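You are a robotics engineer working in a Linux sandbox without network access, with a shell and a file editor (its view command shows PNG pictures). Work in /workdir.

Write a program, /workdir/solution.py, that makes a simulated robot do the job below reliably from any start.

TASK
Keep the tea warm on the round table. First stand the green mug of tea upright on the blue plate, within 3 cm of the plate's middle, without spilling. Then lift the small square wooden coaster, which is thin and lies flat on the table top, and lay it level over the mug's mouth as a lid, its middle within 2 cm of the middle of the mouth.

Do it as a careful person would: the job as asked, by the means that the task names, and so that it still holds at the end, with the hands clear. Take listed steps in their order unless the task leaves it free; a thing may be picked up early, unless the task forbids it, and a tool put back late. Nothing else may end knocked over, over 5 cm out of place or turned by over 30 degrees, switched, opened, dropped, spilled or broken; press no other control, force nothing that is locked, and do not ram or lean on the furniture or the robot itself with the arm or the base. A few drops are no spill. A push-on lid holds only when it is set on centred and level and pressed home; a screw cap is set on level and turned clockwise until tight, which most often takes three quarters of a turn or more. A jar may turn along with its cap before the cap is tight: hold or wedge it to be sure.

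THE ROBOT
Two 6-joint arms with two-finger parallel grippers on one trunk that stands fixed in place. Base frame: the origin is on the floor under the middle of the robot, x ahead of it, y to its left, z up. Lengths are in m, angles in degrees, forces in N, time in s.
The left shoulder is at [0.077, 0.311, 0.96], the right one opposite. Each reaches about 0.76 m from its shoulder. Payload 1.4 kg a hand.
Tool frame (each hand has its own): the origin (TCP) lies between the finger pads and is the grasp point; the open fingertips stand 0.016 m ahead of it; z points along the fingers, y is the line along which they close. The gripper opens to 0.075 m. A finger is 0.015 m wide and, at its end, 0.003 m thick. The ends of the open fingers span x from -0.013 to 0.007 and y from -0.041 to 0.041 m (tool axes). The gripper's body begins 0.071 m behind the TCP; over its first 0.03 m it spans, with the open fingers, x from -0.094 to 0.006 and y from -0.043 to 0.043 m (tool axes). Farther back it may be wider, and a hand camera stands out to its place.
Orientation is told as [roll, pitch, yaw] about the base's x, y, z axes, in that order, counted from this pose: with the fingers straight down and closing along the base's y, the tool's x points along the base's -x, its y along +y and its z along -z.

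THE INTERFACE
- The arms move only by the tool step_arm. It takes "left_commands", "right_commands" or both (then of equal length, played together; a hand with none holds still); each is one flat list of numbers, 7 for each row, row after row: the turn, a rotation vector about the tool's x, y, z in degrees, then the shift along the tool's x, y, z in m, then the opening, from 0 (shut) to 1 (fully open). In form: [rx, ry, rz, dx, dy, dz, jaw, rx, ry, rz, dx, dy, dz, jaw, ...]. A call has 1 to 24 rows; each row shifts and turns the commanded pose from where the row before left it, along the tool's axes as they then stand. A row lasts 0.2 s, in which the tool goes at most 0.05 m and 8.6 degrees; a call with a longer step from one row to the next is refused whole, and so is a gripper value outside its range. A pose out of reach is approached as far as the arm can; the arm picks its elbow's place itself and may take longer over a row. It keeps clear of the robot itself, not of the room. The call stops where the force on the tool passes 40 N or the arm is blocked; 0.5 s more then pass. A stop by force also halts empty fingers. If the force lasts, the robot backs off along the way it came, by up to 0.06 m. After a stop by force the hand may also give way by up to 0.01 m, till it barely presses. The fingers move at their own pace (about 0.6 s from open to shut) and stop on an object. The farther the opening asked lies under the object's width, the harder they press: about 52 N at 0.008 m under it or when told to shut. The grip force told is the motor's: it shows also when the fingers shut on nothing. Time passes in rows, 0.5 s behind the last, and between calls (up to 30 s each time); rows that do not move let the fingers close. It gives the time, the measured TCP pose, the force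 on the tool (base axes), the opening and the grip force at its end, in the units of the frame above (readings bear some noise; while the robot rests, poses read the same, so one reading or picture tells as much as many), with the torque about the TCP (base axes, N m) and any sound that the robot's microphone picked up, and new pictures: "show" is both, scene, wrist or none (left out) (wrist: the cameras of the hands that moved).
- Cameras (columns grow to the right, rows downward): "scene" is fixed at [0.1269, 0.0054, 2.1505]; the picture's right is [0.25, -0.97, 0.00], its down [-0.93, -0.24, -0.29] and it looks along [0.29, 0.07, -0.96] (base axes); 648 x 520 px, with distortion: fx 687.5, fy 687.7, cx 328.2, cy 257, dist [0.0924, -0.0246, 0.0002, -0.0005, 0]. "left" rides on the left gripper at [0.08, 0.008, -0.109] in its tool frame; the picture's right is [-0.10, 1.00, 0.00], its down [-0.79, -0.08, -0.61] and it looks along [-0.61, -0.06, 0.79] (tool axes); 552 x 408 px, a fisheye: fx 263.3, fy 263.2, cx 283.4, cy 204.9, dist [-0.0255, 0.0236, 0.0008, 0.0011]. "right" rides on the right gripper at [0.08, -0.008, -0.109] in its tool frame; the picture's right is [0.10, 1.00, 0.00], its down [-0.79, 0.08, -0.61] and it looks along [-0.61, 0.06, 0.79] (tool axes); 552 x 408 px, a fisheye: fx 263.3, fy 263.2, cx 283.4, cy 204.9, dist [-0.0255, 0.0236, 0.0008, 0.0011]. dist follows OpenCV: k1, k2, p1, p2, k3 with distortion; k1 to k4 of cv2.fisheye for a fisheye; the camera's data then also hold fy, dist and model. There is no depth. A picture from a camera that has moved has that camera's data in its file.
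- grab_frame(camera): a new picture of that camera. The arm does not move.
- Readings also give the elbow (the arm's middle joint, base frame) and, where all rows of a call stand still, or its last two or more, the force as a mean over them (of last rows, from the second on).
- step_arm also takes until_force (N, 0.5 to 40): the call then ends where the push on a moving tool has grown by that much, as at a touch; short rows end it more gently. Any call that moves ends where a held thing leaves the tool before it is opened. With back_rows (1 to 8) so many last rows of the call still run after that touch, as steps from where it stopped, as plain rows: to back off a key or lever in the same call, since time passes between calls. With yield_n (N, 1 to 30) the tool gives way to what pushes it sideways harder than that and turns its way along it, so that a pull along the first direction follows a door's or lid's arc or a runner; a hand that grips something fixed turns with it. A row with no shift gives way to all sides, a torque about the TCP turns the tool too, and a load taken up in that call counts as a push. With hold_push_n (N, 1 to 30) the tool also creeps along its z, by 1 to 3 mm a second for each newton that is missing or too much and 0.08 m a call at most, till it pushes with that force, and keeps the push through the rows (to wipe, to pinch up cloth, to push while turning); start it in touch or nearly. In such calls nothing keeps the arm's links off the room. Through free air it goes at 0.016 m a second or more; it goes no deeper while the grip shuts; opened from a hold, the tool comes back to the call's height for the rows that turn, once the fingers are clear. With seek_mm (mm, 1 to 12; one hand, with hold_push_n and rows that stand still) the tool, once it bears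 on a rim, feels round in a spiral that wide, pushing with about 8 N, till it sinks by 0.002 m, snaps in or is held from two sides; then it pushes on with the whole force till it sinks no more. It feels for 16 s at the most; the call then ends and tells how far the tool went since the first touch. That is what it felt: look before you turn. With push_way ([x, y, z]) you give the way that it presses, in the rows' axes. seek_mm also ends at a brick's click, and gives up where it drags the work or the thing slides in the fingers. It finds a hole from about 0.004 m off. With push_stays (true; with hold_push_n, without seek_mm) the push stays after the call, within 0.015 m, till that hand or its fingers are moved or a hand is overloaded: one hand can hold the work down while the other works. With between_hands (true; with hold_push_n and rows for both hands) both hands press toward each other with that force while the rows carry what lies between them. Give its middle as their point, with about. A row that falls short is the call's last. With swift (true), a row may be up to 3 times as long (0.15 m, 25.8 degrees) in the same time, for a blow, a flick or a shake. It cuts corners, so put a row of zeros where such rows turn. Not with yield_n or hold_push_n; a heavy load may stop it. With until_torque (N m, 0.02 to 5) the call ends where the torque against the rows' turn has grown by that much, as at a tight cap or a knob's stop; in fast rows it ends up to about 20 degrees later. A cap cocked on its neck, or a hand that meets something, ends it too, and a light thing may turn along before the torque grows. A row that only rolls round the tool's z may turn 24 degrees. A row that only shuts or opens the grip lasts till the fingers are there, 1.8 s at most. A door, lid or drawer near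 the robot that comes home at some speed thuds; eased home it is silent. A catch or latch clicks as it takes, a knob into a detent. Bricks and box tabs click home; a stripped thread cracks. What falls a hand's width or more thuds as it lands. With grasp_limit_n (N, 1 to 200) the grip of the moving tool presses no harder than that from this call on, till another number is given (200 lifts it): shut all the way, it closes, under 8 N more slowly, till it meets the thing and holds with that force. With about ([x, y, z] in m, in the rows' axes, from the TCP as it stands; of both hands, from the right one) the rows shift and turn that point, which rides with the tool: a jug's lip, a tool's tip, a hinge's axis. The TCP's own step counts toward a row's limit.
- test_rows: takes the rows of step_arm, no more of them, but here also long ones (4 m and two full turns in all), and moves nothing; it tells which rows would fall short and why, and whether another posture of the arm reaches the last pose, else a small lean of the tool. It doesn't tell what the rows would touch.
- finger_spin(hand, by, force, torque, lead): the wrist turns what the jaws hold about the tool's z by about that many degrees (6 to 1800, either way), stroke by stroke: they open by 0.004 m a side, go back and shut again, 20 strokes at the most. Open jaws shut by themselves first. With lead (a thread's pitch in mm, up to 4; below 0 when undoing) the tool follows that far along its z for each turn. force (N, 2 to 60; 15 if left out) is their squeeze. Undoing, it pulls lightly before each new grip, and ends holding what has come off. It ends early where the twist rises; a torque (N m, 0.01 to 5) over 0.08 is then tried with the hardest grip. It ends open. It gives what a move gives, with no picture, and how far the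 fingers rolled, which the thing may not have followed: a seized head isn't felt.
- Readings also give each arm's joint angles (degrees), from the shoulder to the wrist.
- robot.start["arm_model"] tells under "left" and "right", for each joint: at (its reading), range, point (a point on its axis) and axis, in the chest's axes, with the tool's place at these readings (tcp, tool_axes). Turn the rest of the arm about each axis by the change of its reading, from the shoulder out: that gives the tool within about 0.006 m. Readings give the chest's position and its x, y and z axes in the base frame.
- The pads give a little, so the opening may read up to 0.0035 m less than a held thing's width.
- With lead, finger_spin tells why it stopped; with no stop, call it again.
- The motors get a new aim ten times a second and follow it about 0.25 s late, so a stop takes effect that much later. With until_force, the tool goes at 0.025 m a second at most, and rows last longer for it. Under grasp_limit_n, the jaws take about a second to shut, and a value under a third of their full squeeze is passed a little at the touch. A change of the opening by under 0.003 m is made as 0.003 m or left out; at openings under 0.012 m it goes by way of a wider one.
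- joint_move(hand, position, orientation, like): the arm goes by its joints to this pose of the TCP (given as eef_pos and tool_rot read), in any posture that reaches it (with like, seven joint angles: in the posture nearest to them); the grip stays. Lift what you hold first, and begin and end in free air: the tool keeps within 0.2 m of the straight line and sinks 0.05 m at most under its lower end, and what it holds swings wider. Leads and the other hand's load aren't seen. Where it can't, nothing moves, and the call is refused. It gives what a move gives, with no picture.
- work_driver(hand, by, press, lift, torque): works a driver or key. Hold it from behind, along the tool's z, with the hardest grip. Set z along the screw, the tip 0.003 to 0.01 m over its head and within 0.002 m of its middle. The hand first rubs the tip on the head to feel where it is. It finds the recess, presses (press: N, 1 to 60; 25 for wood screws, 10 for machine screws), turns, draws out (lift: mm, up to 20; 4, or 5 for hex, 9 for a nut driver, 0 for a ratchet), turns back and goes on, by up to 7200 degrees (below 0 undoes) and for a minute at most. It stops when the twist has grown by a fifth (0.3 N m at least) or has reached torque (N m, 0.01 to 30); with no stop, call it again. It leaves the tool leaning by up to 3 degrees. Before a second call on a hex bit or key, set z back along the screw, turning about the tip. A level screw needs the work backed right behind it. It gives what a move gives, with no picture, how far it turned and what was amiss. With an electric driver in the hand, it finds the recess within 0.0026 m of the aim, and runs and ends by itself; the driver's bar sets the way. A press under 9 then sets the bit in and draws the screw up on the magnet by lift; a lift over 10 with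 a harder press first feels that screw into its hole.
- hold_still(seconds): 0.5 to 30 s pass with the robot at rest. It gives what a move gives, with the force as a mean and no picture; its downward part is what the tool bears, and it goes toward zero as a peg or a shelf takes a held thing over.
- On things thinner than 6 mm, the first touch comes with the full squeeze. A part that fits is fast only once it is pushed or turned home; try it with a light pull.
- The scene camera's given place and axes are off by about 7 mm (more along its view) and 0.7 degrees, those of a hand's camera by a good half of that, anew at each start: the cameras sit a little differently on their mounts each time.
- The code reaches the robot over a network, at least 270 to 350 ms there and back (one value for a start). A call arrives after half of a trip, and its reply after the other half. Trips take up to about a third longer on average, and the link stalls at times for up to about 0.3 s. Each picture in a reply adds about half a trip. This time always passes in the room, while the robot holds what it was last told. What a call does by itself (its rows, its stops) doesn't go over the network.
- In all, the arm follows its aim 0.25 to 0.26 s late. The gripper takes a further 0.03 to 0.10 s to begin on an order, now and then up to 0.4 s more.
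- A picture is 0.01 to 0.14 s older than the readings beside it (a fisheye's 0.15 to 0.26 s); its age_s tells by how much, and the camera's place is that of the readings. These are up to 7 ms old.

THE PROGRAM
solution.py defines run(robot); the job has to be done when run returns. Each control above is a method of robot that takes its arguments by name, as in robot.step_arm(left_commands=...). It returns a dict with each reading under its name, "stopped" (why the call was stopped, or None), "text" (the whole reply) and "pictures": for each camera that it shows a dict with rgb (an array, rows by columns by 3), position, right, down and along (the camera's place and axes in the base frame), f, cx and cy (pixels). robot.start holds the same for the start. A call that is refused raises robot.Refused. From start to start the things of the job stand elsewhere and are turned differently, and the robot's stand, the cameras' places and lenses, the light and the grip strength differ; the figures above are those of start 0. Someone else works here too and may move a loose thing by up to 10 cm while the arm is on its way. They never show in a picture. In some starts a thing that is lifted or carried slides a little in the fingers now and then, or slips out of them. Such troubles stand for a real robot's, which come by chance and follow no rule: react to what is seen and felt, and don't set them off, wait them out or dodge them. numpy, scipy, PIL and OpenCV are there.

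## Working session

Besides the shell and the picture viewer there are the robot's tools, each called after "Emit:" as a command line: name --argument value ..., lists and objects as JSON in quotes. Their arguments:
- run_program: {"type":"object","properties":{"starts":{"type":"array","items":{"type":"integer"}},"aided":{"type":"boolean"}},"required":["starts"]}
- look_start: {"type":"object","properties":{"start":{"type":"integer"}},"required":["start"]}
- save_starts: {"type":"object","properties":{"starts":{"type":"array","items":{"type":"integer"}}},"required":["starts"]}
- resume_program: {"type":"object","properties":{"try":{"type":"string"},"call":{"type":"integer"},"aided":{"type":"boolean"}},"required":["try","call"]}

Start 0 reads:
time: 0.0
left_eef_pos: [0.2596, 0.4658, 0.9848]
left_tool_rot: [0.6, 0.4, 0.1]
left_wrist_force: [0.0, 0.0, 0.6]
left_torque: [-0.02, 0.0, 0.01]
left_opening: 0.075
left_grip_force: 0.0
left_joint angles: [-33.8, 4.9, 0.0, 98.5, 76.6, 90.7, -33.8]
left_elbow: [0.0952, 0.324, 1.2229]
right_eef_pos: [0.3166, -0.1037, 0.9865]
right_tool_rot: [0.6, -0.1, 0.0]
right_wrist_force: [1.0, -0.8, -0.5]
right_torque: [0.01, 0.01, 0.0]
right_opening: 0.075
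right_grip_force: 0.2
right_joint angles: [32.9, 18.9, 0.0, 80.9, 79.7, 89.6, 32.9]
right_elbow: [0.149, -0.2431, 1.21]
chest position: [-0.0, -0.0001, 0.96]
chest axes: [[1.0, 0.0, 0.0], [0.0, 1.0, 0.0], [0.0, 0.0, 1.0]]
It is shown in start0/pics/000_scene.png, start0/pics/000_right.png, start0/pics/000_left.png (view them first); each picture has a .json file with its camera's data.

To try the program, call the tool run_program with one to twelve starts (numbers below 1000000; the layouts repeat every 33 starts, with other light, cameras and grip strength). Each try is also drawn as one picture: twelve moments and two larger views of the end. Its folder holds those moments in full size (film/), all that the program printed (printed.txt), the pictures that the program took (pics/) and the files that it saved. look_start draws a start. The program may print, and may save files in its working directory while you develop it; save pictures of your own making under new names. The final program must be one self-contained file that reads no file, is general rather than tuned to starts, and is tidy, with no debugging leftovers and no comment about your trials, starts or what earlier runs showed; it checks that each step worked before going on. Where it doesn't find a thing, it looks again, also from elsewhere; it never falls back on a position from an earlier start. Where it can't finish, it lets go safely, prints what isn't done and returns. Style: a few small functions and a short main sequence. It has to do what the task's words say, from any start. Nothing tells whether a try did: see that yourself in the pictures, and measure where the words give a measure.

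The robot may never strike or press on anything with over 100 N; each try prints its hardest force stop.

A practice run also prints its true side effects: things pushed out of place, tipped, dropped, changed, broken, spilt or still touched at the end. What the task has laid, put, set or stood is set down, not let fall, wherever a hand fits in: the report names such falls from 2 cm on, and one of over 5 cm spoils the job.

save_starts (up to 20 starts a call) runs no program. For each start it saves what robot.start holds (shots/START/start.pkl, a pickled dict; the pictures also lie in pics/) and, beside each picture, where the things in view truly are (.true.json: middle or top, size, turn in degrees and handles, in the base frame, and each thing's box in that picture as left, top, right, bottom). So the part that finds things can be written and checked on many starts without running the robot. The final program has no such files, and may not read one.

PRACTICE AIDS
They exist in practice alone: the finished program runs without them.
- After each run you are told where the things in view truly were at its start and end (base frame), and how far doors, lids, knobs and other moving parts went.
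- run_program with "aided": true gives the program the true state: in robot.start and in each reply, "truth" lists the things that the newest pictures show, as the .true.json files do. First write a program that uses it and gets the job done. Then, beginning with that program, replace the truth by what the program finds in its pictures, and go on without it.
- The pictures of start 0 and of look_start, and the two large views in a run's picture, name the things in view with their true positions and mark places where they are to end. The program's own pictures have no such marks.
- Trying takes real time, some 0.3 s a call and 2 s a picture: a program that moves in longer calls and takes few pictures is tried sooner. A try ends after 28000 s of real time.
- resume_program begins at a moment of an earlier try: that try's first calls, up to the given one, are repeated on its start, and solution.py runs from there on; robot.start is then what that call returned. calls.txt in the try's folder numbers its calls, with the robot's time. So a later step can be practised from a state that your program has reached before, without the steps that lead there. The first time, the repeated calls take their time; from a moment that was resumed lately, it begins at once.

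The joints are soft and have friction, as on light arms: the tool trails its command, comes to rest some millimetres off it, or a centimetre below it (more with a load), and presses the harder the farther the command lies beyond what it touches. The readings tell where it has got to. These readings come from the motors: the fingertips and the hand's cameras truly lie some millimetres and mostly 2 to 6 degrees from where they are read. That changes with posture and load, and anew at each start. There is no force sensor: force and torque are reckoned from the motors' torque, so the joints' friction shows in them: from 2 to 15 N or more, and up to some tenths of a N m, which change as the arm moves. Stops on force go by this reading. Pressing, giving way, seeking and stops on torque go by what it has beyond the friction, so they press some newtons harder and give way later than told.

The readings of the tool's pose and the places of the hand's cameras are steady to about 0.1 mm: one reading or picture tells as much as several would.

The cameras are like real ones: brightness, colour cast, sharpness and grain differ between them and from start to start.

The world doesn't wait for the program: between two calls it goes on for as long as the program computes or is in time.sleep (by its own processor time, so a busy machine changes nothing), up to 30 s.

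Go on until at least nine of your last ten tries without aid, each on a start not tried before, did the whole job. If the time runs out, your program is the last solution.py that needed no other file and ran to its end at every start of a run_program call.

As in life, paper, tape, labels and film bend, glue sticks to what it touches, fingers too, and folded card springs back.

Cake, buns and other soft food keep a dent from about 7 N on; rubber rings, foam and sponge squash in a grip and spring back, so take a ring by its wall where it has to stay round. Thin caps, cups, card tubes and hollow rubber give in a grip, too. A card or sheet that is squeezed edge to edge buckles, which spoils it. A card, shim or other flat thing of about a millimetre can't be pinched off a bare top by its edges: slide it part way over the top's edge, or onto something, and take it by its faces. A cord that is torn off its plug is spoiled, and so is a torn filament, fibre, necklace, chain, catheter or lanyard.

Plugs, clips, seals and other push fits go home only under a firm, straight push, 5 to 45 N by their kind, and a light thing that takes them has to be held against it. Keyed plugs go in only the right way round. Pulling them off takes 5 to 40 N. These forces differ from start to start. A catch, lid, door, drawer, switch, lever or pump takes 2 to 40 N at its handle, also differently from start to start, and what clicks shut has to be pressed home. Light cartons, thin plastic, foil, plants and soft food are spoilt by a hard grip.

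```bash
cd /workdir; ls -laR . | head -50; cat start0/pics/*.json; nproc; free -g; python3 -c "import cv2, scipy, numpy; print(cv2.__version__, scipy.__version__, numpy.__version__)"
```

```text
.:
total 16
drwxr-xr-x  4 agent agent 4096 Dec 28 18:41 .
drwxr-xr-x 22 root  root  4096 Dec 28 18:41 ..
drwxr-xr-x  2 agent agent 4096 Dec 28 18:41 pics
drwxr-xr-x  3 agent agent 4096 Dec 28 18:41 start0

./pics:
total 8
drwxr-xr-x 2 agent agent 4096 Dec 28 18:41 .
drwxr-xr-x 4 agent agent 4096 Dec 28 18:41 ..

./start0:
total 12
drwxr-xr-x 3 agent agent 4096 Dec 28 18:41 .
drwxr-xr-x 4 agent agent 4096 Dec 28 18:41 ..
drwxr-xr-x 2 agent agent 4096 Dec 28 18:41 pics

./start0/pics:
total 1076
drwxr-xr-x 2 agent agent   4096 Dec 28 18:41 .
drwxr-xr-x 3 agent agent   4096 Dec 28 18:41 ..
-rw-r--r-- 1 agent agent    272 Jan  1  1970 000_left.json
-rw-r--r-- 1 agent agent 292919 Jan  1  1970 000_left.png
-rw-r--r-- 1 agent agent    271 Jan  1  1970 000_right.json
-rw-r--r-- 1 agent agent 330664 Jan  1  1970 000_right.png
-rw-r--r-- 1 agent agent    277 Jan  1  1970 000_scene.json
-rw-r--r-- 1 agent agent 454306 Jan  1  1970 000_scene.png
{"position": [0.1799, 0.473, 1.0949], "right": [0.0961, 0.9953, 0.0106], "down": [0.7905, -0.0828, 0.6068], "along": [0.6048, -0.05, -0.7949], "f": 263.3, "cx": 283.4, "cy": 204.9, "fy": 263.2, "dist": [-0.0255, 0.0236, 0.0008, 0.0011], "model": "fisheye", "age_s": 0.236}{"position": [0.2369, -0.1127, 1.0949], "right": [-0.098, 0.9951, 0.01], "down": [0.7849, 0.0711, 0.6155], "along": [0.6118, 0.0681, -0.788], "f": 263.3, "cx": 283.4, "cy": 204.9, "fy": 263.2, "dist": [-0.0255, 0.0236, 0.0008, 0.0011], "model": "fisheye", "age_s": 0.198}{"position": [0.1269, 0.0054, 2.1505], "right": [0.2488, -0.9686, 0.0], "down": [-0.9256, -0.2378, -0.2944], "along":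 [0.2851, 0.0732, -0.9557], "f": 687.5, "cx": 328.2, "cy": 257.0, "fy": 687.7, "dist": [0.0924, -0.0246, 0.0002, -0.0005, 0], "model": "radial", "age_s": 0.049}2
               total        used        free      shared  buff/cache   available
Mem:               3           0           3           0           0           3
Swap:              0           0           0
4.12.0 1.16.1 2.3.5
```

View /workdir/start0/pics/000_scene.png

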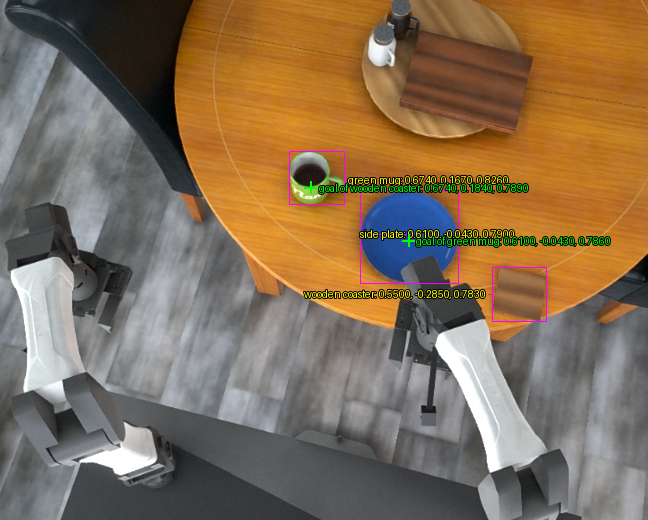

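View /workdir/start0/pics/000_right.png

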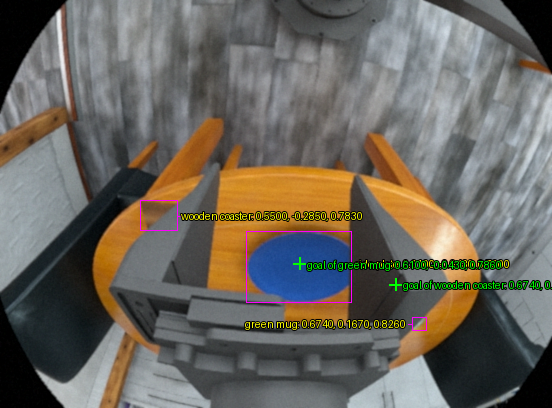

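View /workdir/start0/pics/000_left.png

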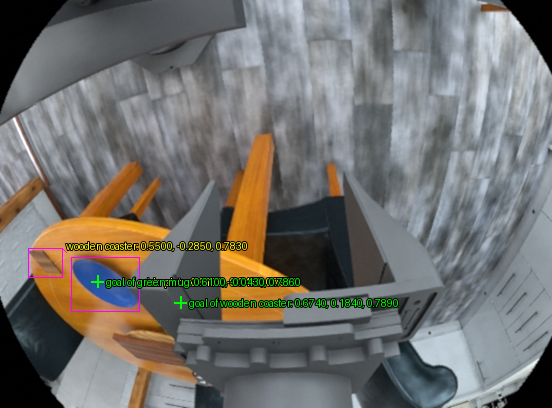

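Emit:
save_starts --starts '[0,1,2,3,4,5,6,7,8,9,10,11,12,13,14,15,16,17,18,19]'

```text
shots/0: start.pkl, pics/000_scene.true.json, pics/000_right.true.json, pics/000_left.true.json
shots/1: start.pkl, pics/000_scene.true.json, pics/000_right.true.json, pics/000_left.true.json
shots/2: start.pkl, pics/000_scene.true.json, pics/000_right.true.json, pics/000_left.true.json
shots/3: start.pkl, pics/000_scene.true.json, pics/000_right.true.json, pics/000_left.true.json
shots/4: start.pkl, pics/000_scene.true.json, pics/000_right.true.json, pics/000_left.true.json
shots/5: start.pkl, pics/000_scene.true.json, pics/000_right.true.json, pics/000_left.true.json
shots/6: start.pkl, pics/000_scene.true.json, pics/000_right.true.json, pics/000_left.true.json
shots/7: start.pkl, pics/000_scene.true.json, pics/000_right.true.json, pics/000_left.true.json
shots/8: start.pkl, pics/000_scene.true.json, pics/000_right.true.json, pics/000_left.true.json
shots/9: start.pkl, pics/000_scene.true.json, pics/000_right.true.json, pics/000_left.true.json
shots/10: start.pkl, pics/000_scene.true.json, pics/000_right.true.json, pics/000_left.true.json
shots/11: start.pkl, pics/000_scene.true.json, pics/000_right.true.json, pics/000_left.true.json
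shots/12: start.pkl, pics/000_scene.true.json, pics/000_right.true.json, pics/000_left.true.json
shots/13: start.pkl, pics/000_scene.true.json, pics/000_right.true.json, pics/000_left.true.json
shots/14: start.pkl, pics/000_scene.true.json, pics/000_right.true.json, pics/000_left.true.json
shots/15: start.pkl, pics/000_scene.true.json, pics/000_right.true.json, pics/000_left.true.json
shots/16: start.pkl, pics/000_scene.true.json, pics/000_right.true.json, pics/000_left.true.json
shots/17: start.pkl, pics/000_scene.true.json, pics/000_right.true.json, pics/000_left.true.json
shots/18: start.pkl, pics/000_scene.true.json, pics/000_right.true.json, pics/000_left.true.json
shots/19: start.pkl, pics/000_scene.true.json, pics/000_right.true.json, pics/000_left.true.json
```

```bash
cd /workdir; ls shots/0 shots/0/pics; cat shots/0/pics/000_scene.true.json; echo; python3 -c "
import pickle,pprint
d=pickle.load(open('shots/0/start.pkl','rb'))
for k,v in d.items():
    if k=='pictures':
        for c,p in v.items():
            print(c,{a:(b if a!='rgb' else b.shape) for a,b in p.items()})
    else:
        print(k,':'); pprint.pprint(v,width=200)
"
```

```text
shots/0:
pics
start.pkl

shots/0/pics:
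000_left.json
000_left.png
000_left.true.json
000_right.json
000_right.png
000_right.true.json
000_scene.json
000_scene.png
000_scene.true.json
{"time_s": 0.0, "things": [{"name": "green mug", "centre": [0.674, 0.167, 0.826], "size": [0.116, 0.08, 0.092], "yaw": -90.0, "tilt": 0, "foot_top_z": [0.78, 0.872], "box": [289, 151, 344, 204]}, {"name": "waffle plate", "top": [0.61, -0.043, 0.786], "size": [0.117, 0.117], "yaw": -81.0}, {"name": "wooden coaster", "centre": [0.55, -0.285, 0.783], "size": [0.095, 0.095, 0.006], "yaw": -88.0, "tilt": 0, "foot_top_z": [0.78, 0.785], "box": [492, 267, 546, 321]}, {"name": "side plate", "centre": [0.61, -0.043, 0.79], "size": [0.2, 0.197, 0.02], "yaw": -81.0, "tilt": 0, "foot_top_z": [0.78, 0.8], "box": [360, 191, 458, 283]}]}
stopped :
None
text :
('time: 0.0\n'
 'left_eef_pos: [0.2596, 0.4658, 0.9848]\n'
 'left_tool_rot: [0.6, 0.4, 0.1]\n'
 'left_wrist_force: [0.0, 0.0, 0.6]\n'
 'left_torque: [-0.02, 0.0, 0.01]\n'
 'left_opening: 0.075\n'
 'left_grip_force: 0.0\n'
 'left_joint angles: [-33.8, 4.9, 0.0, 98.5, 76.6, 90.7, -33.8]\n'
 'left_elbow: [0.0952, 0.324, 1.2229]\n'
 'right_eef_pos: [0.3166, -0.1037, 0.9865]\n'
 'right_tool_rot: [0.6, -0.1, 0.0]\n'
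 'right_wrist_force: [1.0, -0.8, -0.5]\n'
 'right_torque: [0.01, 0.01, 0.0]\n'
 'right_opening: 0.075\n'
 'right_grip_force: 0.2\n'
 'right_joint angles: [32.9, 18.9, 0.0, 80.9, 79.7, 89.6, 32.9]\n'
 'right_elbow: [0.149, -0.2431, 1.21]\n'
 'chest position: [-0.0, -0.0001, 0.96]\n'
 'chest axes: [[1.0, 0.0, 0.0], [0.0, 1.0, 0.0], [0.0, 0.0, 1.0]]')
time :
0.0
left_eef_pos :
[0.2596, 0.4658, 0.9848]
left_tool_rot :
[0.6, 0.4, 0.1]
left_wrist_force :
[0.0, 0.0, 0.6]
left_torque :
[-0.02, 0.0, 0.01]
left_opening :
0.075
left_grip_force :
0.0
left_joint angles :
[-33.8, 4.9, 0.0, 98.5, 76.6, 90.7, -33.8]
left_elbow :
[0.0952, 0.324, 1.2229]
right_eef_pos :
[0.3166, -0.1037, 0.9865]
right_tool_rot :
[0.6, -0.1, 0.0]
right_wrist_force :
[1.0, -0.8, -0.5]
right_torque :
[0.01, 0.01, 0.0]
right_opening :
0.075
right_grip_force :
0.2
right_joint angles :
[32.9, 18.9, 0.0, 80.9, 79.7, 89.6, 32.9]
right_elbow :
[0.149, -0.2431, 1.21]
chest position :
[-0.0, -0.0001, 0.96]
chest axes :
[[1.0, 0.0, 0.0], [0.0, 1.0, 0.0], [0.0, 0.0, 1.0]]
scene {'position': array([0.1269, 0.0054, 2.1505]), 'right': array([ 0.2488, -0.9686,  0.    ]), 'down': array([-0.9256, -0.2378, -0.2944]), 'along': array([ 0.2851,  0.0732, -0.9557]), 'f': 687.5, 'cx': 328.2, 'cy': 257.0, 'fy': 687.7, 'dist': array([ 0.0924, -0.0246,  0.0002, -0.0005,  0.    ]), 'model': 'radial', 'age_s': 0.049, 'rgb': (520, 648, 3)}
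right {'position': array([ 0.2369, -0.1127,  1.0949]), 'right': array([-0.098 ,  0.9951,  0.01  ]), 'down': array([0.7849, 0.0711, 0.6155]), 'along': array([ 0.6118,  0.0681, -0.788 ]), 'f': 263.3, 'cx': 283.4, 'cy': 204.9, 'fy': 263.2, 'dist': array([-0.0255,  0.0236,  0.0008,  0.0011]), 'model': 'fisheye', 'age_s': 0.198, 'rgb': (408, 552, 3)}
left {'position': array([0.1799, 0.473 , 1.0949]), 'right': array([0.0961, 0.9953, 0.0106]), 'down': array([ 0.7905, -0.0828,  0.6068]), 'along': array([ 0.6048, -0.05  , -0.7949]), 'f': 263.3, 'cx': 283.4, 'cy': 204.9, 'fy': 263.2, 'dist': array([-0.0255,  0.0236,  0.0008,  0.0011]), 'model': 'fisheye', 'age_s': 0.236, 'rgb': (408, 552, 3)}
arm_model :
{'left': {'at': [-33.83, 4.87, 0.0, 98.48, 76.65, 90.73, -33.76],
          'axis': [[0.0, 0.0, -1.0], [-0.5568, 0.8307, 0.0], [0.0, 0.0, 0.0], [-0.5568, 0.8307, 0.0], [-0.5568, 0.8307, 0.0], [0.8307, 0.5568, 0.0], [0.0071, -0.0107, 0.9999]],
          'point': [[0.06, 0.3, -0.0409], [0.0766, 0.3111, 0.0], [0.0766, 0.3111, 0.0], [0.0952, 0.3236, 0.263], [0.3048, 0.464, 0.2649], [0.3376, 0.486, 0.1909], [0.3045, 0.4644, 0.1556]],
          'range': [[-148.0, 173.0], [-88.0, 118.0], [0.0, 0.0], [2.0, 175.0], [-88.0, 88.0], [2.0, 178.0], [-118.0, 118.0]],
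          'slides': [False, False, False, False, False, False, False],
          'tcp': [0.2596, 0.4658, 0.0249],
          'tool_axes': [[-1.0, -0.0013, 0.0071], [-0.0012, 0.9999, 0.0107], [-0.0071, 0.0107, -0.9999]]},
 'right': {'at': [32.94, 18.92, 0.0, 80.93, 79.73, 89.58, 32.91],
           'axis': [[0.0, 0.0, 1.0], [-0.5438, 0.8392, 0.0], [0.0, 0.0, 0.0], [-0.5438, 0.8392, 0.0], [-0.5438, 0.8392, 0.0], [-0.8392, -0.5438, -0.0073], [0.0021, 0.0101, -0.9999]],
           'point': [[0.06, -0.3, -0.0409], [0.0768, -0.2891, 0.0], [0.0768, -0.2891, 0.0], [0.1486, -0.2425, 0.2497], [0.3598, -0.1057, 0.2669], [0.3934, -0.0839, 0.1932], [0.3604, -0.1051, 0.1576]],
           'range': [[-148.0, 173.0], [-88.0, 118.0], [0.0, 0.0], [2.0, 175.0], [-88.0, 88.0], [2.0, 178.0], [-118.0, 118.0]],
           'slides': [False, False, False, False, False, False, False],
           'tcp': [0.3166, -0.1038, 0.0265],
           'tool_axes': [[-1.0, -0.0006, -0.0021], [-0.0006, 1.0, 0.0101], [0.0021, 0.0101, -0.9999]]}}
```

Emit:
save_starts --starts '[20,21,22,23,24,25,26,27,28,29,30,31,32]'

```text
shots/20: start.pkl, pics/000_scene.true.json, pics/000_right.true.json, pics/000_left.true.json
shots/21: start.pkl, pics/000_scene.true.json, pics/000_right.true.json, pics/000_left.true.json
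shots/22: start.pkl, pics/000_scene.true.json, pics/000_right.true.json, pics/000_left.true.json
shots/23: start.pkl, pics/000_scene.true.json, pics/000_right.true.json, pics/000_left.true.json
shots/24: start.pkl, pics/000_scene.true.json, pics/000_right.true.json, pics/000_left.true.json
shots/25: start.pkl, pics/000_scene.true.json, pics/000_right.true.json, pics/000_left.true.json
shots/26: start.pkl, pics/000_scene.true.json, pics/000_right.true.json, pics/000_left.true.json
shots/27: start.pkl, pics/000_scene.true.json, pics/000_right.true.json, pics/000_left.true.json
shots/28: start.pkl, pics/000_scene.true.json, pics/000_right.true.json, pics/000_left.true.json
shots/29: start.pkl, pics/000_scene.true.json, pics/000_right.true.json, pics/000_left.true.json
shots/30: start.pkl, pics/000_scene.true.json, pics/000_right.true.json, pics/000_left.true.json
shots/31: start.pkl, pics/000_scene.true.json, pics/000_right.true.json, pics/000_left.true.json
shots/32: start.pkl, pics/000_scene.true.json, pics/000_right.true.json, pics/000_left.true.json
```

```bash
cd /workdir; mkdir -p dev; cat > dev/sheet.py <<'E'
import sys,cv2,numpy as np
def sheet(files,out,cols=4,scale=0.75,labels=None):
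    ims=[]
    for i,f in enumerate(files):
        im=cv2.imread(f) if isinstance(f,str) else f
        im=cv2.resize(im,None,fx=scale,fy=scale,interpolation=cv2.INTER_AREA)
        if labels: cv2.putText(im,str(labels[i]),(5,20),0,0.6,(0,255,255),2)
        ims.append(im)
    h=max(i.shape[0] for i in ims); w=max(i.shape[1] for i in ims)
    rows=(len(ims)+cols-1)//cols
    S=np.zeros((rows*h,cols*w,3),np.uint8)
    for i,im in enumerate(ims):
        r,c=divmod(i,cols); S[r*h:r*h+im.shape[0],c*w:c*w+im.shape[1]]=im
    cv2.imwrite(out,S)
E
python3 -c "
import sys; sys.path.insert(0,'dev')
from sheet import *
for k in range(3):
    r=list(range(k*12,min(33,k*12+12)))
    sheet([f'shots/{i}/pics/000_scene.png' for i in r],f'dev/s{k}.png',labels=r)
import json,pickle
for i in range(33):
    t=json.load(open(f'shots/{i}/pics/000_scene.true.json'))['things']
    d=pickle.load(open(f'shots/{i}/start.pkl','rb'))
    print(i,d['left_eef_pos'],d['right_eef_pos'],d['chest position'],d['pictures']['scene']['position'])
    for x in t: print('   ',x['name'],x.get('centre',x.get('top')),x['size'],x['yaw'],x.get('foot_top_z'))
"
```

```text
0 [0.2596, 0.4658, 0.9848] [0.3166, -0.1037, 0.9865] [-0.0, -0.0001, 0.96] [0.1269 0.0054 2.1505]
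    green mug [0.674, 0.167, 0.826] [0.116, 0.08, 0.092] -90.0 [0.78, 0.872]
    waffle plate [0.61, -0.043, 0.786] [0.117, 0.117] -81.0 None
    wooden coaster [0.55, -0.285, 0.783] [0.095, 0.095, 0.006] -88.0 [0.78, 0.785]
    side plate [0.61, -0.043, 0.79] [0.2, 0.197, 0.02] -81.0 [0.78, 0.8]
1 [0.2408, 0.4873, 1.0213] [0.2561, -0.0929, 1.0277] [-0.0002, 0.0001, 0.9601] [0.1998 0.3306 1.772 ]
    green mug [0.537, 0.23, 0.826] [0.116, 0.08, 0.092] -90.0 [0.78, 0.872]
    waffle plate [0.63, 0.005, 0.786] [0.117, 0.117] 78.0 None
    wooden coaster [0.543, -0.203, 0.783] [0.095, 0.095, 0.006] 114.0 [0.78, 0.785]
2 [0.334, 0.2129, 0.9863] [0.2642, -0.0701, 0.9862] [-0.0001, 0.0001, 0.9599] [ 0.3435 -0.2151  1.7344]
    green mug [0.625, 0.204, 0.826] [0.116, 0.08, 0.092] -90.0 [0.78, 0.872]
    waffle plate [0.577, -0.009, 0.786] [0.117, 0.117] 129.0 None
    wooden coaster [0.627, -0.217, 0.783] [0.095, 0.095, 0.006] 97.0 [0.78, 0.785]
    side plate [0.577, -0.009, 0.79] [0.2, 0.197, 0.02] 129.0 [0.78, 0.8]
3 [0.2408, 0.4856, 0.9845] [0.3103, -0.1236, 0.9867] [-0.0001, 0.0001, 0.96] [0.7115 0.0445 1.7831]
    green mug [0.616, 0.221, 0.826] [0.116, 0.08, 0.092] -90.0 [0.78, 0.872]
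    waffle plate [0.525, 0.003, 0.786] [0.117, 0.117] -166.0 None
    wooden coaster [0.548, -0.19, 0.783] [0.095, 0.095, 0.006] 171.0 [0.78, 0.785]
    side plate [0.525, 0.003, 0.79] [0.2, 0.197, 0.02] -166.0 [0.78, 0.8]
4 [0.2433, 0.4855, 0.9843] [0.3105, -0.1255, 0.9868] [-0.0, 0.0001, 0.96] [0.7374 0.0803 1.7917]
    green mug [0.626, 0.216, 0.826] [0.116, 0.08, 0.092] -90.0 [0.78, 0.872]
    waffle plate [0.577, -0.002, 0.786] [0.117, 0.117] -87.0 None
    wooden coaster [0.614, -0.174, 0.783] [0.095, 0.095, 0.006] 92.0 [0.78, 0.785]
    side plate [0.577, -0.002, 0.79] [0.2, 0.197, 0.02] -87.0 [0.78, 0.8]
5 [0.2641, 0.4578, 0.9843] [0.2962, -0.1516, 0.9865] [-0.0, 0.0, 0.9601] [ 0.6974 -0.0375  1.8572]
    green mug [0.67, 0.139, 0.826] [0.116, 0.08, 0.092] -90.0 [0.78, 0.872]
    waffle plate [0.538, -0.058, 0.786] [0.117, 0.117] -3.0 None
    wooden coaster [0.637, -0.294, 0.783] [0.095, 0.095, 0.006] -28.0 [0.78, 0.785]
    side plate [0.538, -0.058, 0.79] [0.2, 0.197, 0.02] -3.0 [0.78, 0.8]
6 [0.2533, 0.4744, 0.9854] [0.3155, -0.1108, 0.9866] [-0.0001, 0.0, 0.96] [ 0.8605 -0.1314  2.1414]
    green mug [0.6, 0.187, 0.826] [0.116, 0.08, 0.092] -90.0 [0.78, 0.872]
    waffle plate [0.539, -0.011, 0.786] [0.117, 0.117] 97.0 None
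    wooden coaster [0.586, -0.264, 0.783] [0.095, 0.095, 0.006] -147.0 [0.78, 0.785]
    side plate [0.539, -0.011, 0.79] [0.2, 0.197, 0.02] 97.0 [0.78, 0.8]
7 [0.316, 0.2378, 0.986] [0.2669, -0.0621, 0.9865] [0.0, -0.0, 0.96] [0.4062 0.0795 1.7852]
    green mug [0.622, 0.266, 0.826] [0.116, 0.08, 0.092] -90.0 [0.78, 0.872]
    waffle plate [0.516, 0.016, 0.786] [0.117, 0.117] 140.0 None
    wooden coaster [0.582, -0.242, 0.783] [0.095, 0.095, 0.006] -11.0 [0.78, 0.785]
    side plate [0.516, 0.016, 0.79] [0.2, 0.197, 0.02] 140.0 [0.78, 0.8]
8 [0.2335, 0.4979, 1.028] [0.2673, -0.0558, 1.0065] [0.0001, 0.0001, 0.96] [0.7092 0.1814 1.8102]
    green mug [0.565, 0.265, 0.826] [0.116, 0.08, 0.092] -90.0 [0.78, 0.872]
    waffle plate [0.526, 0.031, 0.786] [0.117, 0.117] -7.0 None
    wooden coaster [0.553, -0.209, 0.783] [0.095, 0.095, 0.006] 156.0 [0.78, 0.785]
    side plate [0.526, 0.031, 0.79] [0.2, 0.197, 0.02] -7.0 [0.78, 0.8]
9 [0.2669, 0.4596, 0.9856] [0.3004, -0.1525, 1.0207] [0.0001, 0.0, 0.96] [ 0.3643 -0.2342  2.1869]
    green mug [0.642, 0.15, 0.826] [0.116, 0.08, 0.092] -90.0 [0.78, 0.872]
    waffle plate [0.73, -0.082, 0.786] [0.117, 0.117] -100.0 None
    wooden coaster [0.573, -0.295, 0.783] [0.095, 0.095, 0.006] 173.0 [0.78, 0.785]
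10 [0.3094, 0.123, 0.9871] [0.3025, -0.1378, 0.9861] [0.0001, 0.0001, 0.96] [0.5624 0.1481 1.7085]
    green mug [0.621, 0.108, 0.826] [0.116, 0.08, 0.092] -90.0 [0.78, 0.872]
    waffle plate [0.574, -0.106, 0.786] [0.117, 0.117] 154.0 None
    wooden coaster [0.579, -0.316, 0.783] [0.095, 0.095, 0.006] 66.0 [0.78, 0.785]
    side plate [0.574, -0.106, 0.79] [0.2, 0.197, 0.02] 154.0 [0.78, 0.8]
11 [0.2723, 0.4503, 0.984] [0.2939, -0.1527, 0.9859] [-0.0, 0.0, 0.9601] [0.1218 0.0983 1.8105]
    green mug [0.662, 0.115, 0.826] [0.116, 0.08, 0.092] -90.0 [0.78, 0.872]
    waffle plate [0.557, -0.102, 0.786] [0.117, 0.117] -144.0 None
    wooden coaster [0.661, -0.316, 0.783] [0.095, 0.095, 0.006] -105.0 [0.78, 0.785]
    side plate [0.557, -0.102, 0.79] [0.2, 0.197, 0.02] -144.0 [0.78, 0.8]
12 [0.2492, 0.4728, 1.0309] [0.2625, -0.0768, 0.986] [0.0002, 0.0, 0.9599] [0.3571 0.337  1.832 ]
    green mug [0.561, 0.208, 0.826] [0.116, 0.08, 0.092] -90.0 [0.78, 0.872]
    waffle plate [0.546, -0.056, 0.786] [0.117, 0.117] -5.0 None
    wooden coaster [0.593, -0.24, 0.783] [0.095, 0.095, 0.006] -60.0 [0.78, 0.785]
    side plate [0.546, -0.056, 0.79] [0.2, 0.197, 0.02] -5.0 [0.78, 0.8]
13 [0.3119, 0.241, 0.9859] [0.2645, -0.0709, 0.9865] [0.0, -0.0, 0.96] [ 0.3611 -0.1187  1.7505]
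    green mug [0.55, 0.253, 0.826] [0.116, 0.08, 0.092] -90.0 [0.78, 0.872]
    waffle plate [0.578, 0.038, 0.786] [0.117, 0.117] 92.0 None
    wooden coaster [0.626, -0.16, 0.783] [0.095, 0.095, 0.006] -26.0 [0.78, 0.785]
    side plate [0.578, 0.038, 0.79] [0.2, 0.197, 0.02] 92.0 [0.78, 0.8]
14 [0.2771, 0.1856, 1.0259] [0.2589, -0.0841, 0.9865] [0.0, 0.0001, 0.96] [0.7083 0.0173 1.7716]
    green mug [0.63, 0.27, 0.826] [0.116, 0.08, 0.092] -90.0 [0.78, 0.872]
    waffle plate [0.654, 0.011, 0.786] [0.117, 0.117] -60.0 None
    wooden coaster [0.64, -0.244, 0.783] [0.095, 0.095, 0.006] 1.0 [0.78, 0.785]
15 [0.2481, 0.4792, 0.9844] [0.3107, -0.1235, 0.9863] [0.0001, -0.0001, 0.96] [0.4965 0.328  1.834 ]
    green mug [0.56, 0.243, 0.826] [0.116, 0.08, 0.092] -90.0 [0.78, 0.872]
    waffle plate [0.559, -0.074, 0.786] [0.117, 0.117] -88.0 None
    wooden coaster [0.611, -0.244, 0.783] [0.095, 0.095, 0.006] -1.0 [0.78, 0.785]
    side plate [0.559, -0.074, 0.79] [0.2, 0.197, 0.02] -88.0 [0.78, 0.8]
16 [0.2446, 0.4877, 0.9859] [0.3071, -0.1269, 0.9857] [0.0001, 0.0, 0.96] [0.6661 0.0111 1.8206]
    green mug [0.592, 0.24, 0.826] [0.116, 0.08, 0.092] -90.0 [0.78, 0.872]
    waffle plate [0.502, -0.013, 0.786] [0.117, 0.117] -4.0 None
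    wooden coaster [0.512, -0.256, 0.783] [0.095, 0.095, 0.006] 118.0 [0.78, 0.785]
    side plate [0.502, -0.013, 0.79] [0.2, 0.197, 0.02] -4.0 [0.78, 0.8]
17 [0.2635, 0.4618, 0.9845] [0.3082, -0.1284, 0.9863] [0.0, -0.0001, 0.96] [ 0.3124 -0.0483  1.8554]
    green mug [0.607, 0.138, 0.826] [0.116, 0.08, 0.092] -90.0 [0.78, 0.872]
    waffle plate [0.65, -0.07, 0.786] [0.117, 0.117] -90.0 None
    wooden coaster [0.667, -0.251, 0.783] [0.095, 0.095, 0.006] -146.0 [0.78, 0.785]
    side plate [0.65, -0.07, 0.79] [0.2, 0.197, 0.02] -90.0 [0.78, 0.8]
18 [0.2558, 0.4779, 0.9849] [0.2539, -0.1027, 1.0161] [0.0002, -0.0002, 0.9601] [ 0.662  -0.0475  1.8342]
    green mug [0.562, 0.2, 0.826] [0.116, 0.08, 0.092] -90.0 [0.78, 0.872]
    waffle plate [0.491, -0.047, 0.786] [0.117, 0.117] 0.0 None
    wooden coaster [0.562, -0.262, 0.783] [0.095, 0.095, 0.006] 156.0 [0.78, 0.785]
    side plate [0.491, -0.047, 0.79] [0.2, 0.197, 0.02] 0.0 [0.78, 0.8]
19 [0.2588, 0.4643, 1.0224] [0.3173, -0.1052, 0.9867] [-0.0001, -0.0001, 0.9598] [0.5673 0.0145 1.8486]
    green mug [0.511, 0.195, 0.826] [0.116, 0.08, 0.092] -90.0 [0.78, 0.872]
    waffle plate [0.616, -0.098, 0.786] [0.117, 0.117] -97.0 None
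    wooden coaster [0.565, -0.284, 0.783] [0.095, 0.095, 0.006] -87.0 [0.78, 0.785]
    side plate [0.616, -0.098, 0.79] [0.2, 0.197, 0.02] -97.0 [0.78, 0.8]
20 [0.2538, 0.4724, 0.9845] [0.3115, -0.1207, 0.9865] [-0.0001, 0.0002, 0.96] [ 0.4992 -0.0552  1.8635]
    green mug [0.471, 0.185, 0.826] [0.116, 0.08, 0.092] -90.0 [0.78, 0.872]
    waffle plate [0.591, -0.034, 0.786] [0.117, 0.117] 33.0 None
    wooden coaster [0.597, -0.251, 0.783] [0.095, 0.095, 0.006] -126.0 [0.78, 0.785]
    side plate [0.591, -0.034, 0.79] [0.2, 0.197, 0.02] 33.0 [0.78, 0.8]
21 [0.2882, 0.1698, 0.9855] [0.261, -0.0807, 0.9859] [0.0, 0.0, 0.9599] [0.5055 0.168  1.6992]
    green mug [0.565, 0.166, 0.826] [0.116, 0.08, 0.092] -90.0 [0.78, 0.872]
    waffle plate [0.617, -0.024, 0.786] [0.117, 0.117] -78.0 None
    wooden coaster [0.51, -0.276, 0.783] [0.095, 0.095, 0.006] 96.0 [0.78, 0.785]
    side plate [0.617, -0.024, 0.79] [0.2, 0.197, 0.02] -78.0 [0.78, 0.8]
22 [0.3286, 0.2172, 0.9855] [0.269, -0.0503, 0.9865] [0.0, 0.0, 0.96] [ 0.4965 -0.1693  2.0723]
    green mug [0.575, 0.218, 0.826] [0.116, 0.08, 0.092] -90.0 [0.78, 0.872]
    waffle plate [0.666, 0.038, 0.786] [0.117, 0.117] 176.0 None
    wooden coaster [0.578, -0.194, 0.783] [0.095, 0.095, 0.006] 167.0 [0.78, 0.785]
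    side plate [0.666, 0.038, 0.79] [0.2, 0.197, 0.02] 176.0 [0.78, 0.8]
23 [0.2946, 0.1611, 0.9869] [0.2635, -0.0732, 0.9862] [0.0002, -0.0001, 0.96] [0.6748 0.0905 1.6975]
    green mug [0.637, 0.17, 0.826] [0.116, 0.08, 0.092] -90.0 [0.78, 0.872]
    waffle plate [0.672, -0.013, 0.786] [0.117, 0.117] 180.0 None
    wooden coaster [0.549, -0.225, 0.783] [0.095, 0.095, 0.006] 138.0 [0.78, 0.785]
24 [0.2775, 0.1851, 1.0228] [0.2673, -0.0522, 0.9866] [0.0, -0.0002, 0.96] [ 0.6764 -0.254   1.7183]
    green mug [0.663, 0.237, 0.826] [0.116, 0.08, 0.092] -90.0 [0.78, 0.872]
    waffle plate [0.657, 0.005, 0.786] [0.117, 0.117] 5.0 None
    wooden coaster [0.659, -0.189, 0.783] [0.095, 0.095, 0.006] 73.0 [0.78, 0.785]
    side plate [0.657, 0.005, 0.79] [0.2, 0.197, 0.02] 5.0 [0.78, 0.8]
25 [0.2595, 0.47, 1.0138] [0.2569, -0.0925, 1.0198] [0.0001, -0.0001, 0.9599] [0.6731 0.1776 1.848 ]
    green mug [0.697, 0.2, 0.826] [0.116, 0.08, 0.092] -90.0 [0.78, 0.872]
    waffle plate [0.618, -0.087, 0.786] [0.117, 0.117] 6.0 None
    wooden coaster [0.638, -0.271, 0.783] [0.095, 0.095, 0.006] 170.0 [0.78, 0.785]
    side plate [0.618, -0.087, 0.79] [0.2, 0.197, 0.02] 6.0 [0.78, 0.8]
26 [0.2454, 0.4809, 0.9837] [0.2667, -0.0605, 1.0184] [0.0001, 0.0002, 0.9598] [ 0.2996 -0.0065  1.8362]
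    green mug [0.688, 0.223, 0.826] [0.116, 0.08, 0.092] -90.0 [0.78, 0.872]
    waffle plate [0.562, 0.018, 0.786] [0.117, 0.117] -92.0 None
    wooden coaster [0.604, -0.246, 0.783] [0.095, 0.095, 0.006] 122.0 [0.78, 0.785]
    side plate [0.562, 0.018, 0.79] [0.2, 0.197, 0.02] -92.0 [0.78, 0.8]
27 [0.2464, 0.4815, 0.9848] [0.306, -0.1324, 0.9863] [0.0001, -0.0, 0.9601] [ 0.0814 -0.0403  2.1451]
    green mug [0.58, 0.22, 0.826] [0.116, 0.08, 0.092] -90.0 [0.78, 0.872]
    waffle plate [0.601, -0.013, 0.786] [0.117, 0.117] 99.0 None
    wooden coaster [0.654, -0.224, 0.783] [0.095, 0.095, 0.006] -174.0 [0.78, 0.785]
    side plate [0.601, -0.013, 0.79] [0.2, 0.197, 0.02] 99.0 [0.78, 0.8]
28 [0.3095, 0.2472, 0.9857] [0.2685, -0.0531, 0.986] [0.0001, 0.0001, 0.9599] [0.5924 0.1509 1.7299]
    green mug [0.622, 0.279, 0.826] [0.116, 0.08, 0.092] -90.0 [0.78, 0.872]
    waffle plate [0.491, 0.054, 0.786] [0.117, 0.117] -151.0 None
    wooden coaster [0.498, -0.175, 0.783] [0.095, 0.095, 0.006] 143.0 [0.78, 0.785]
    side plate [0.491, 0.054, 0.79] [0.2, 0.197, 0.02] -151.0 [0.78, 0.8]
29 [0.2671, 0.4549, 0.9838] [0.3119, -0.1236, 0.9866] [-0.0, 0.0, 0.9598] [0.511  0.1291 1.9   ]
    green mug [0.613, 0.167, 0.826] [0.116, 0.08, 0.092] -90.0 [0.78, 0.872]
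    waffle plate [0.644, -0.11, 0.786] [0.117, 0.117] -71.0 None
    wooden coaster [0.689, -0.34, 0.783] [0.095, 0.095, 0.006] -1.0 [0.78, 0.785]
    side plate [0.644, -0.11, 0.79] [0.2, 0.197, 0.02] -71.0 [0.78, 0.8]
30 [0.2611, 0.4608, 0.9839] [0.2454, -0.1218, 1.0332] [0.0002, 0.0, 0.9598] [0.4474 0.3492 1.8381]
    green mug [0.684, 0.172, 0.826] [0.116, 0.08, 0.092] -90.0 [0.78, 0.872]
    waffle plate [0.553, -0.082, 0.786] [0.117, 0.117] 93.0 None
    wooden coaster [0.635, -0.292, 0.783] [0.095, 0.095, 0.006] 151.0 [0.78, 0.785]
    side plate [0.553, -0.082, 0.79] [0.2, 0.197, 0.02] 93.0 [0.78, 0.8]
31 [0.2499, 0.4777, 0.9848] [0.2516, -0.1031, 1.014] [-0.0, 0.0, 0.9599] [0.355  0.3972 1.8087]
    green mug [0.648, 0.232, 0.826] [0.116, 0.08, 0.092] -90.0 [0.78, 0.872]
    waffle plate [0.691, -0.048, 0.786] [0.117, 0.117] 165.0 None
    wooden coaster [0.663, -0.248, 0.783] [0.095, 0.095, 0.006] 59.0 [0.78, 0.785]
32 [0.2632, 0.4652, 0.9841] [0.3144, -0.1053, 0.9859] [-0.0002, 0.0, 0.9599] [ 0.471  -0.0075  1.863 ]
    green mug [0.548, 0.157, 0.826] [0.116, 0.08, 0.092] -90.0 [0.78, 0.872]
    waffle plate [0.545, -0.067, 0.786] [0.117, 0.117] 75.0 None
    wooden coaster [0.571, -0.275, 0.783] [0.095, 0.095, 0.006] 157.0 [0.78, 0.785]
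    side plate [0.545, -0.067, 0.79] [0.2, 0.197, 0.02] 75.0 [0.78, 0.8]
```

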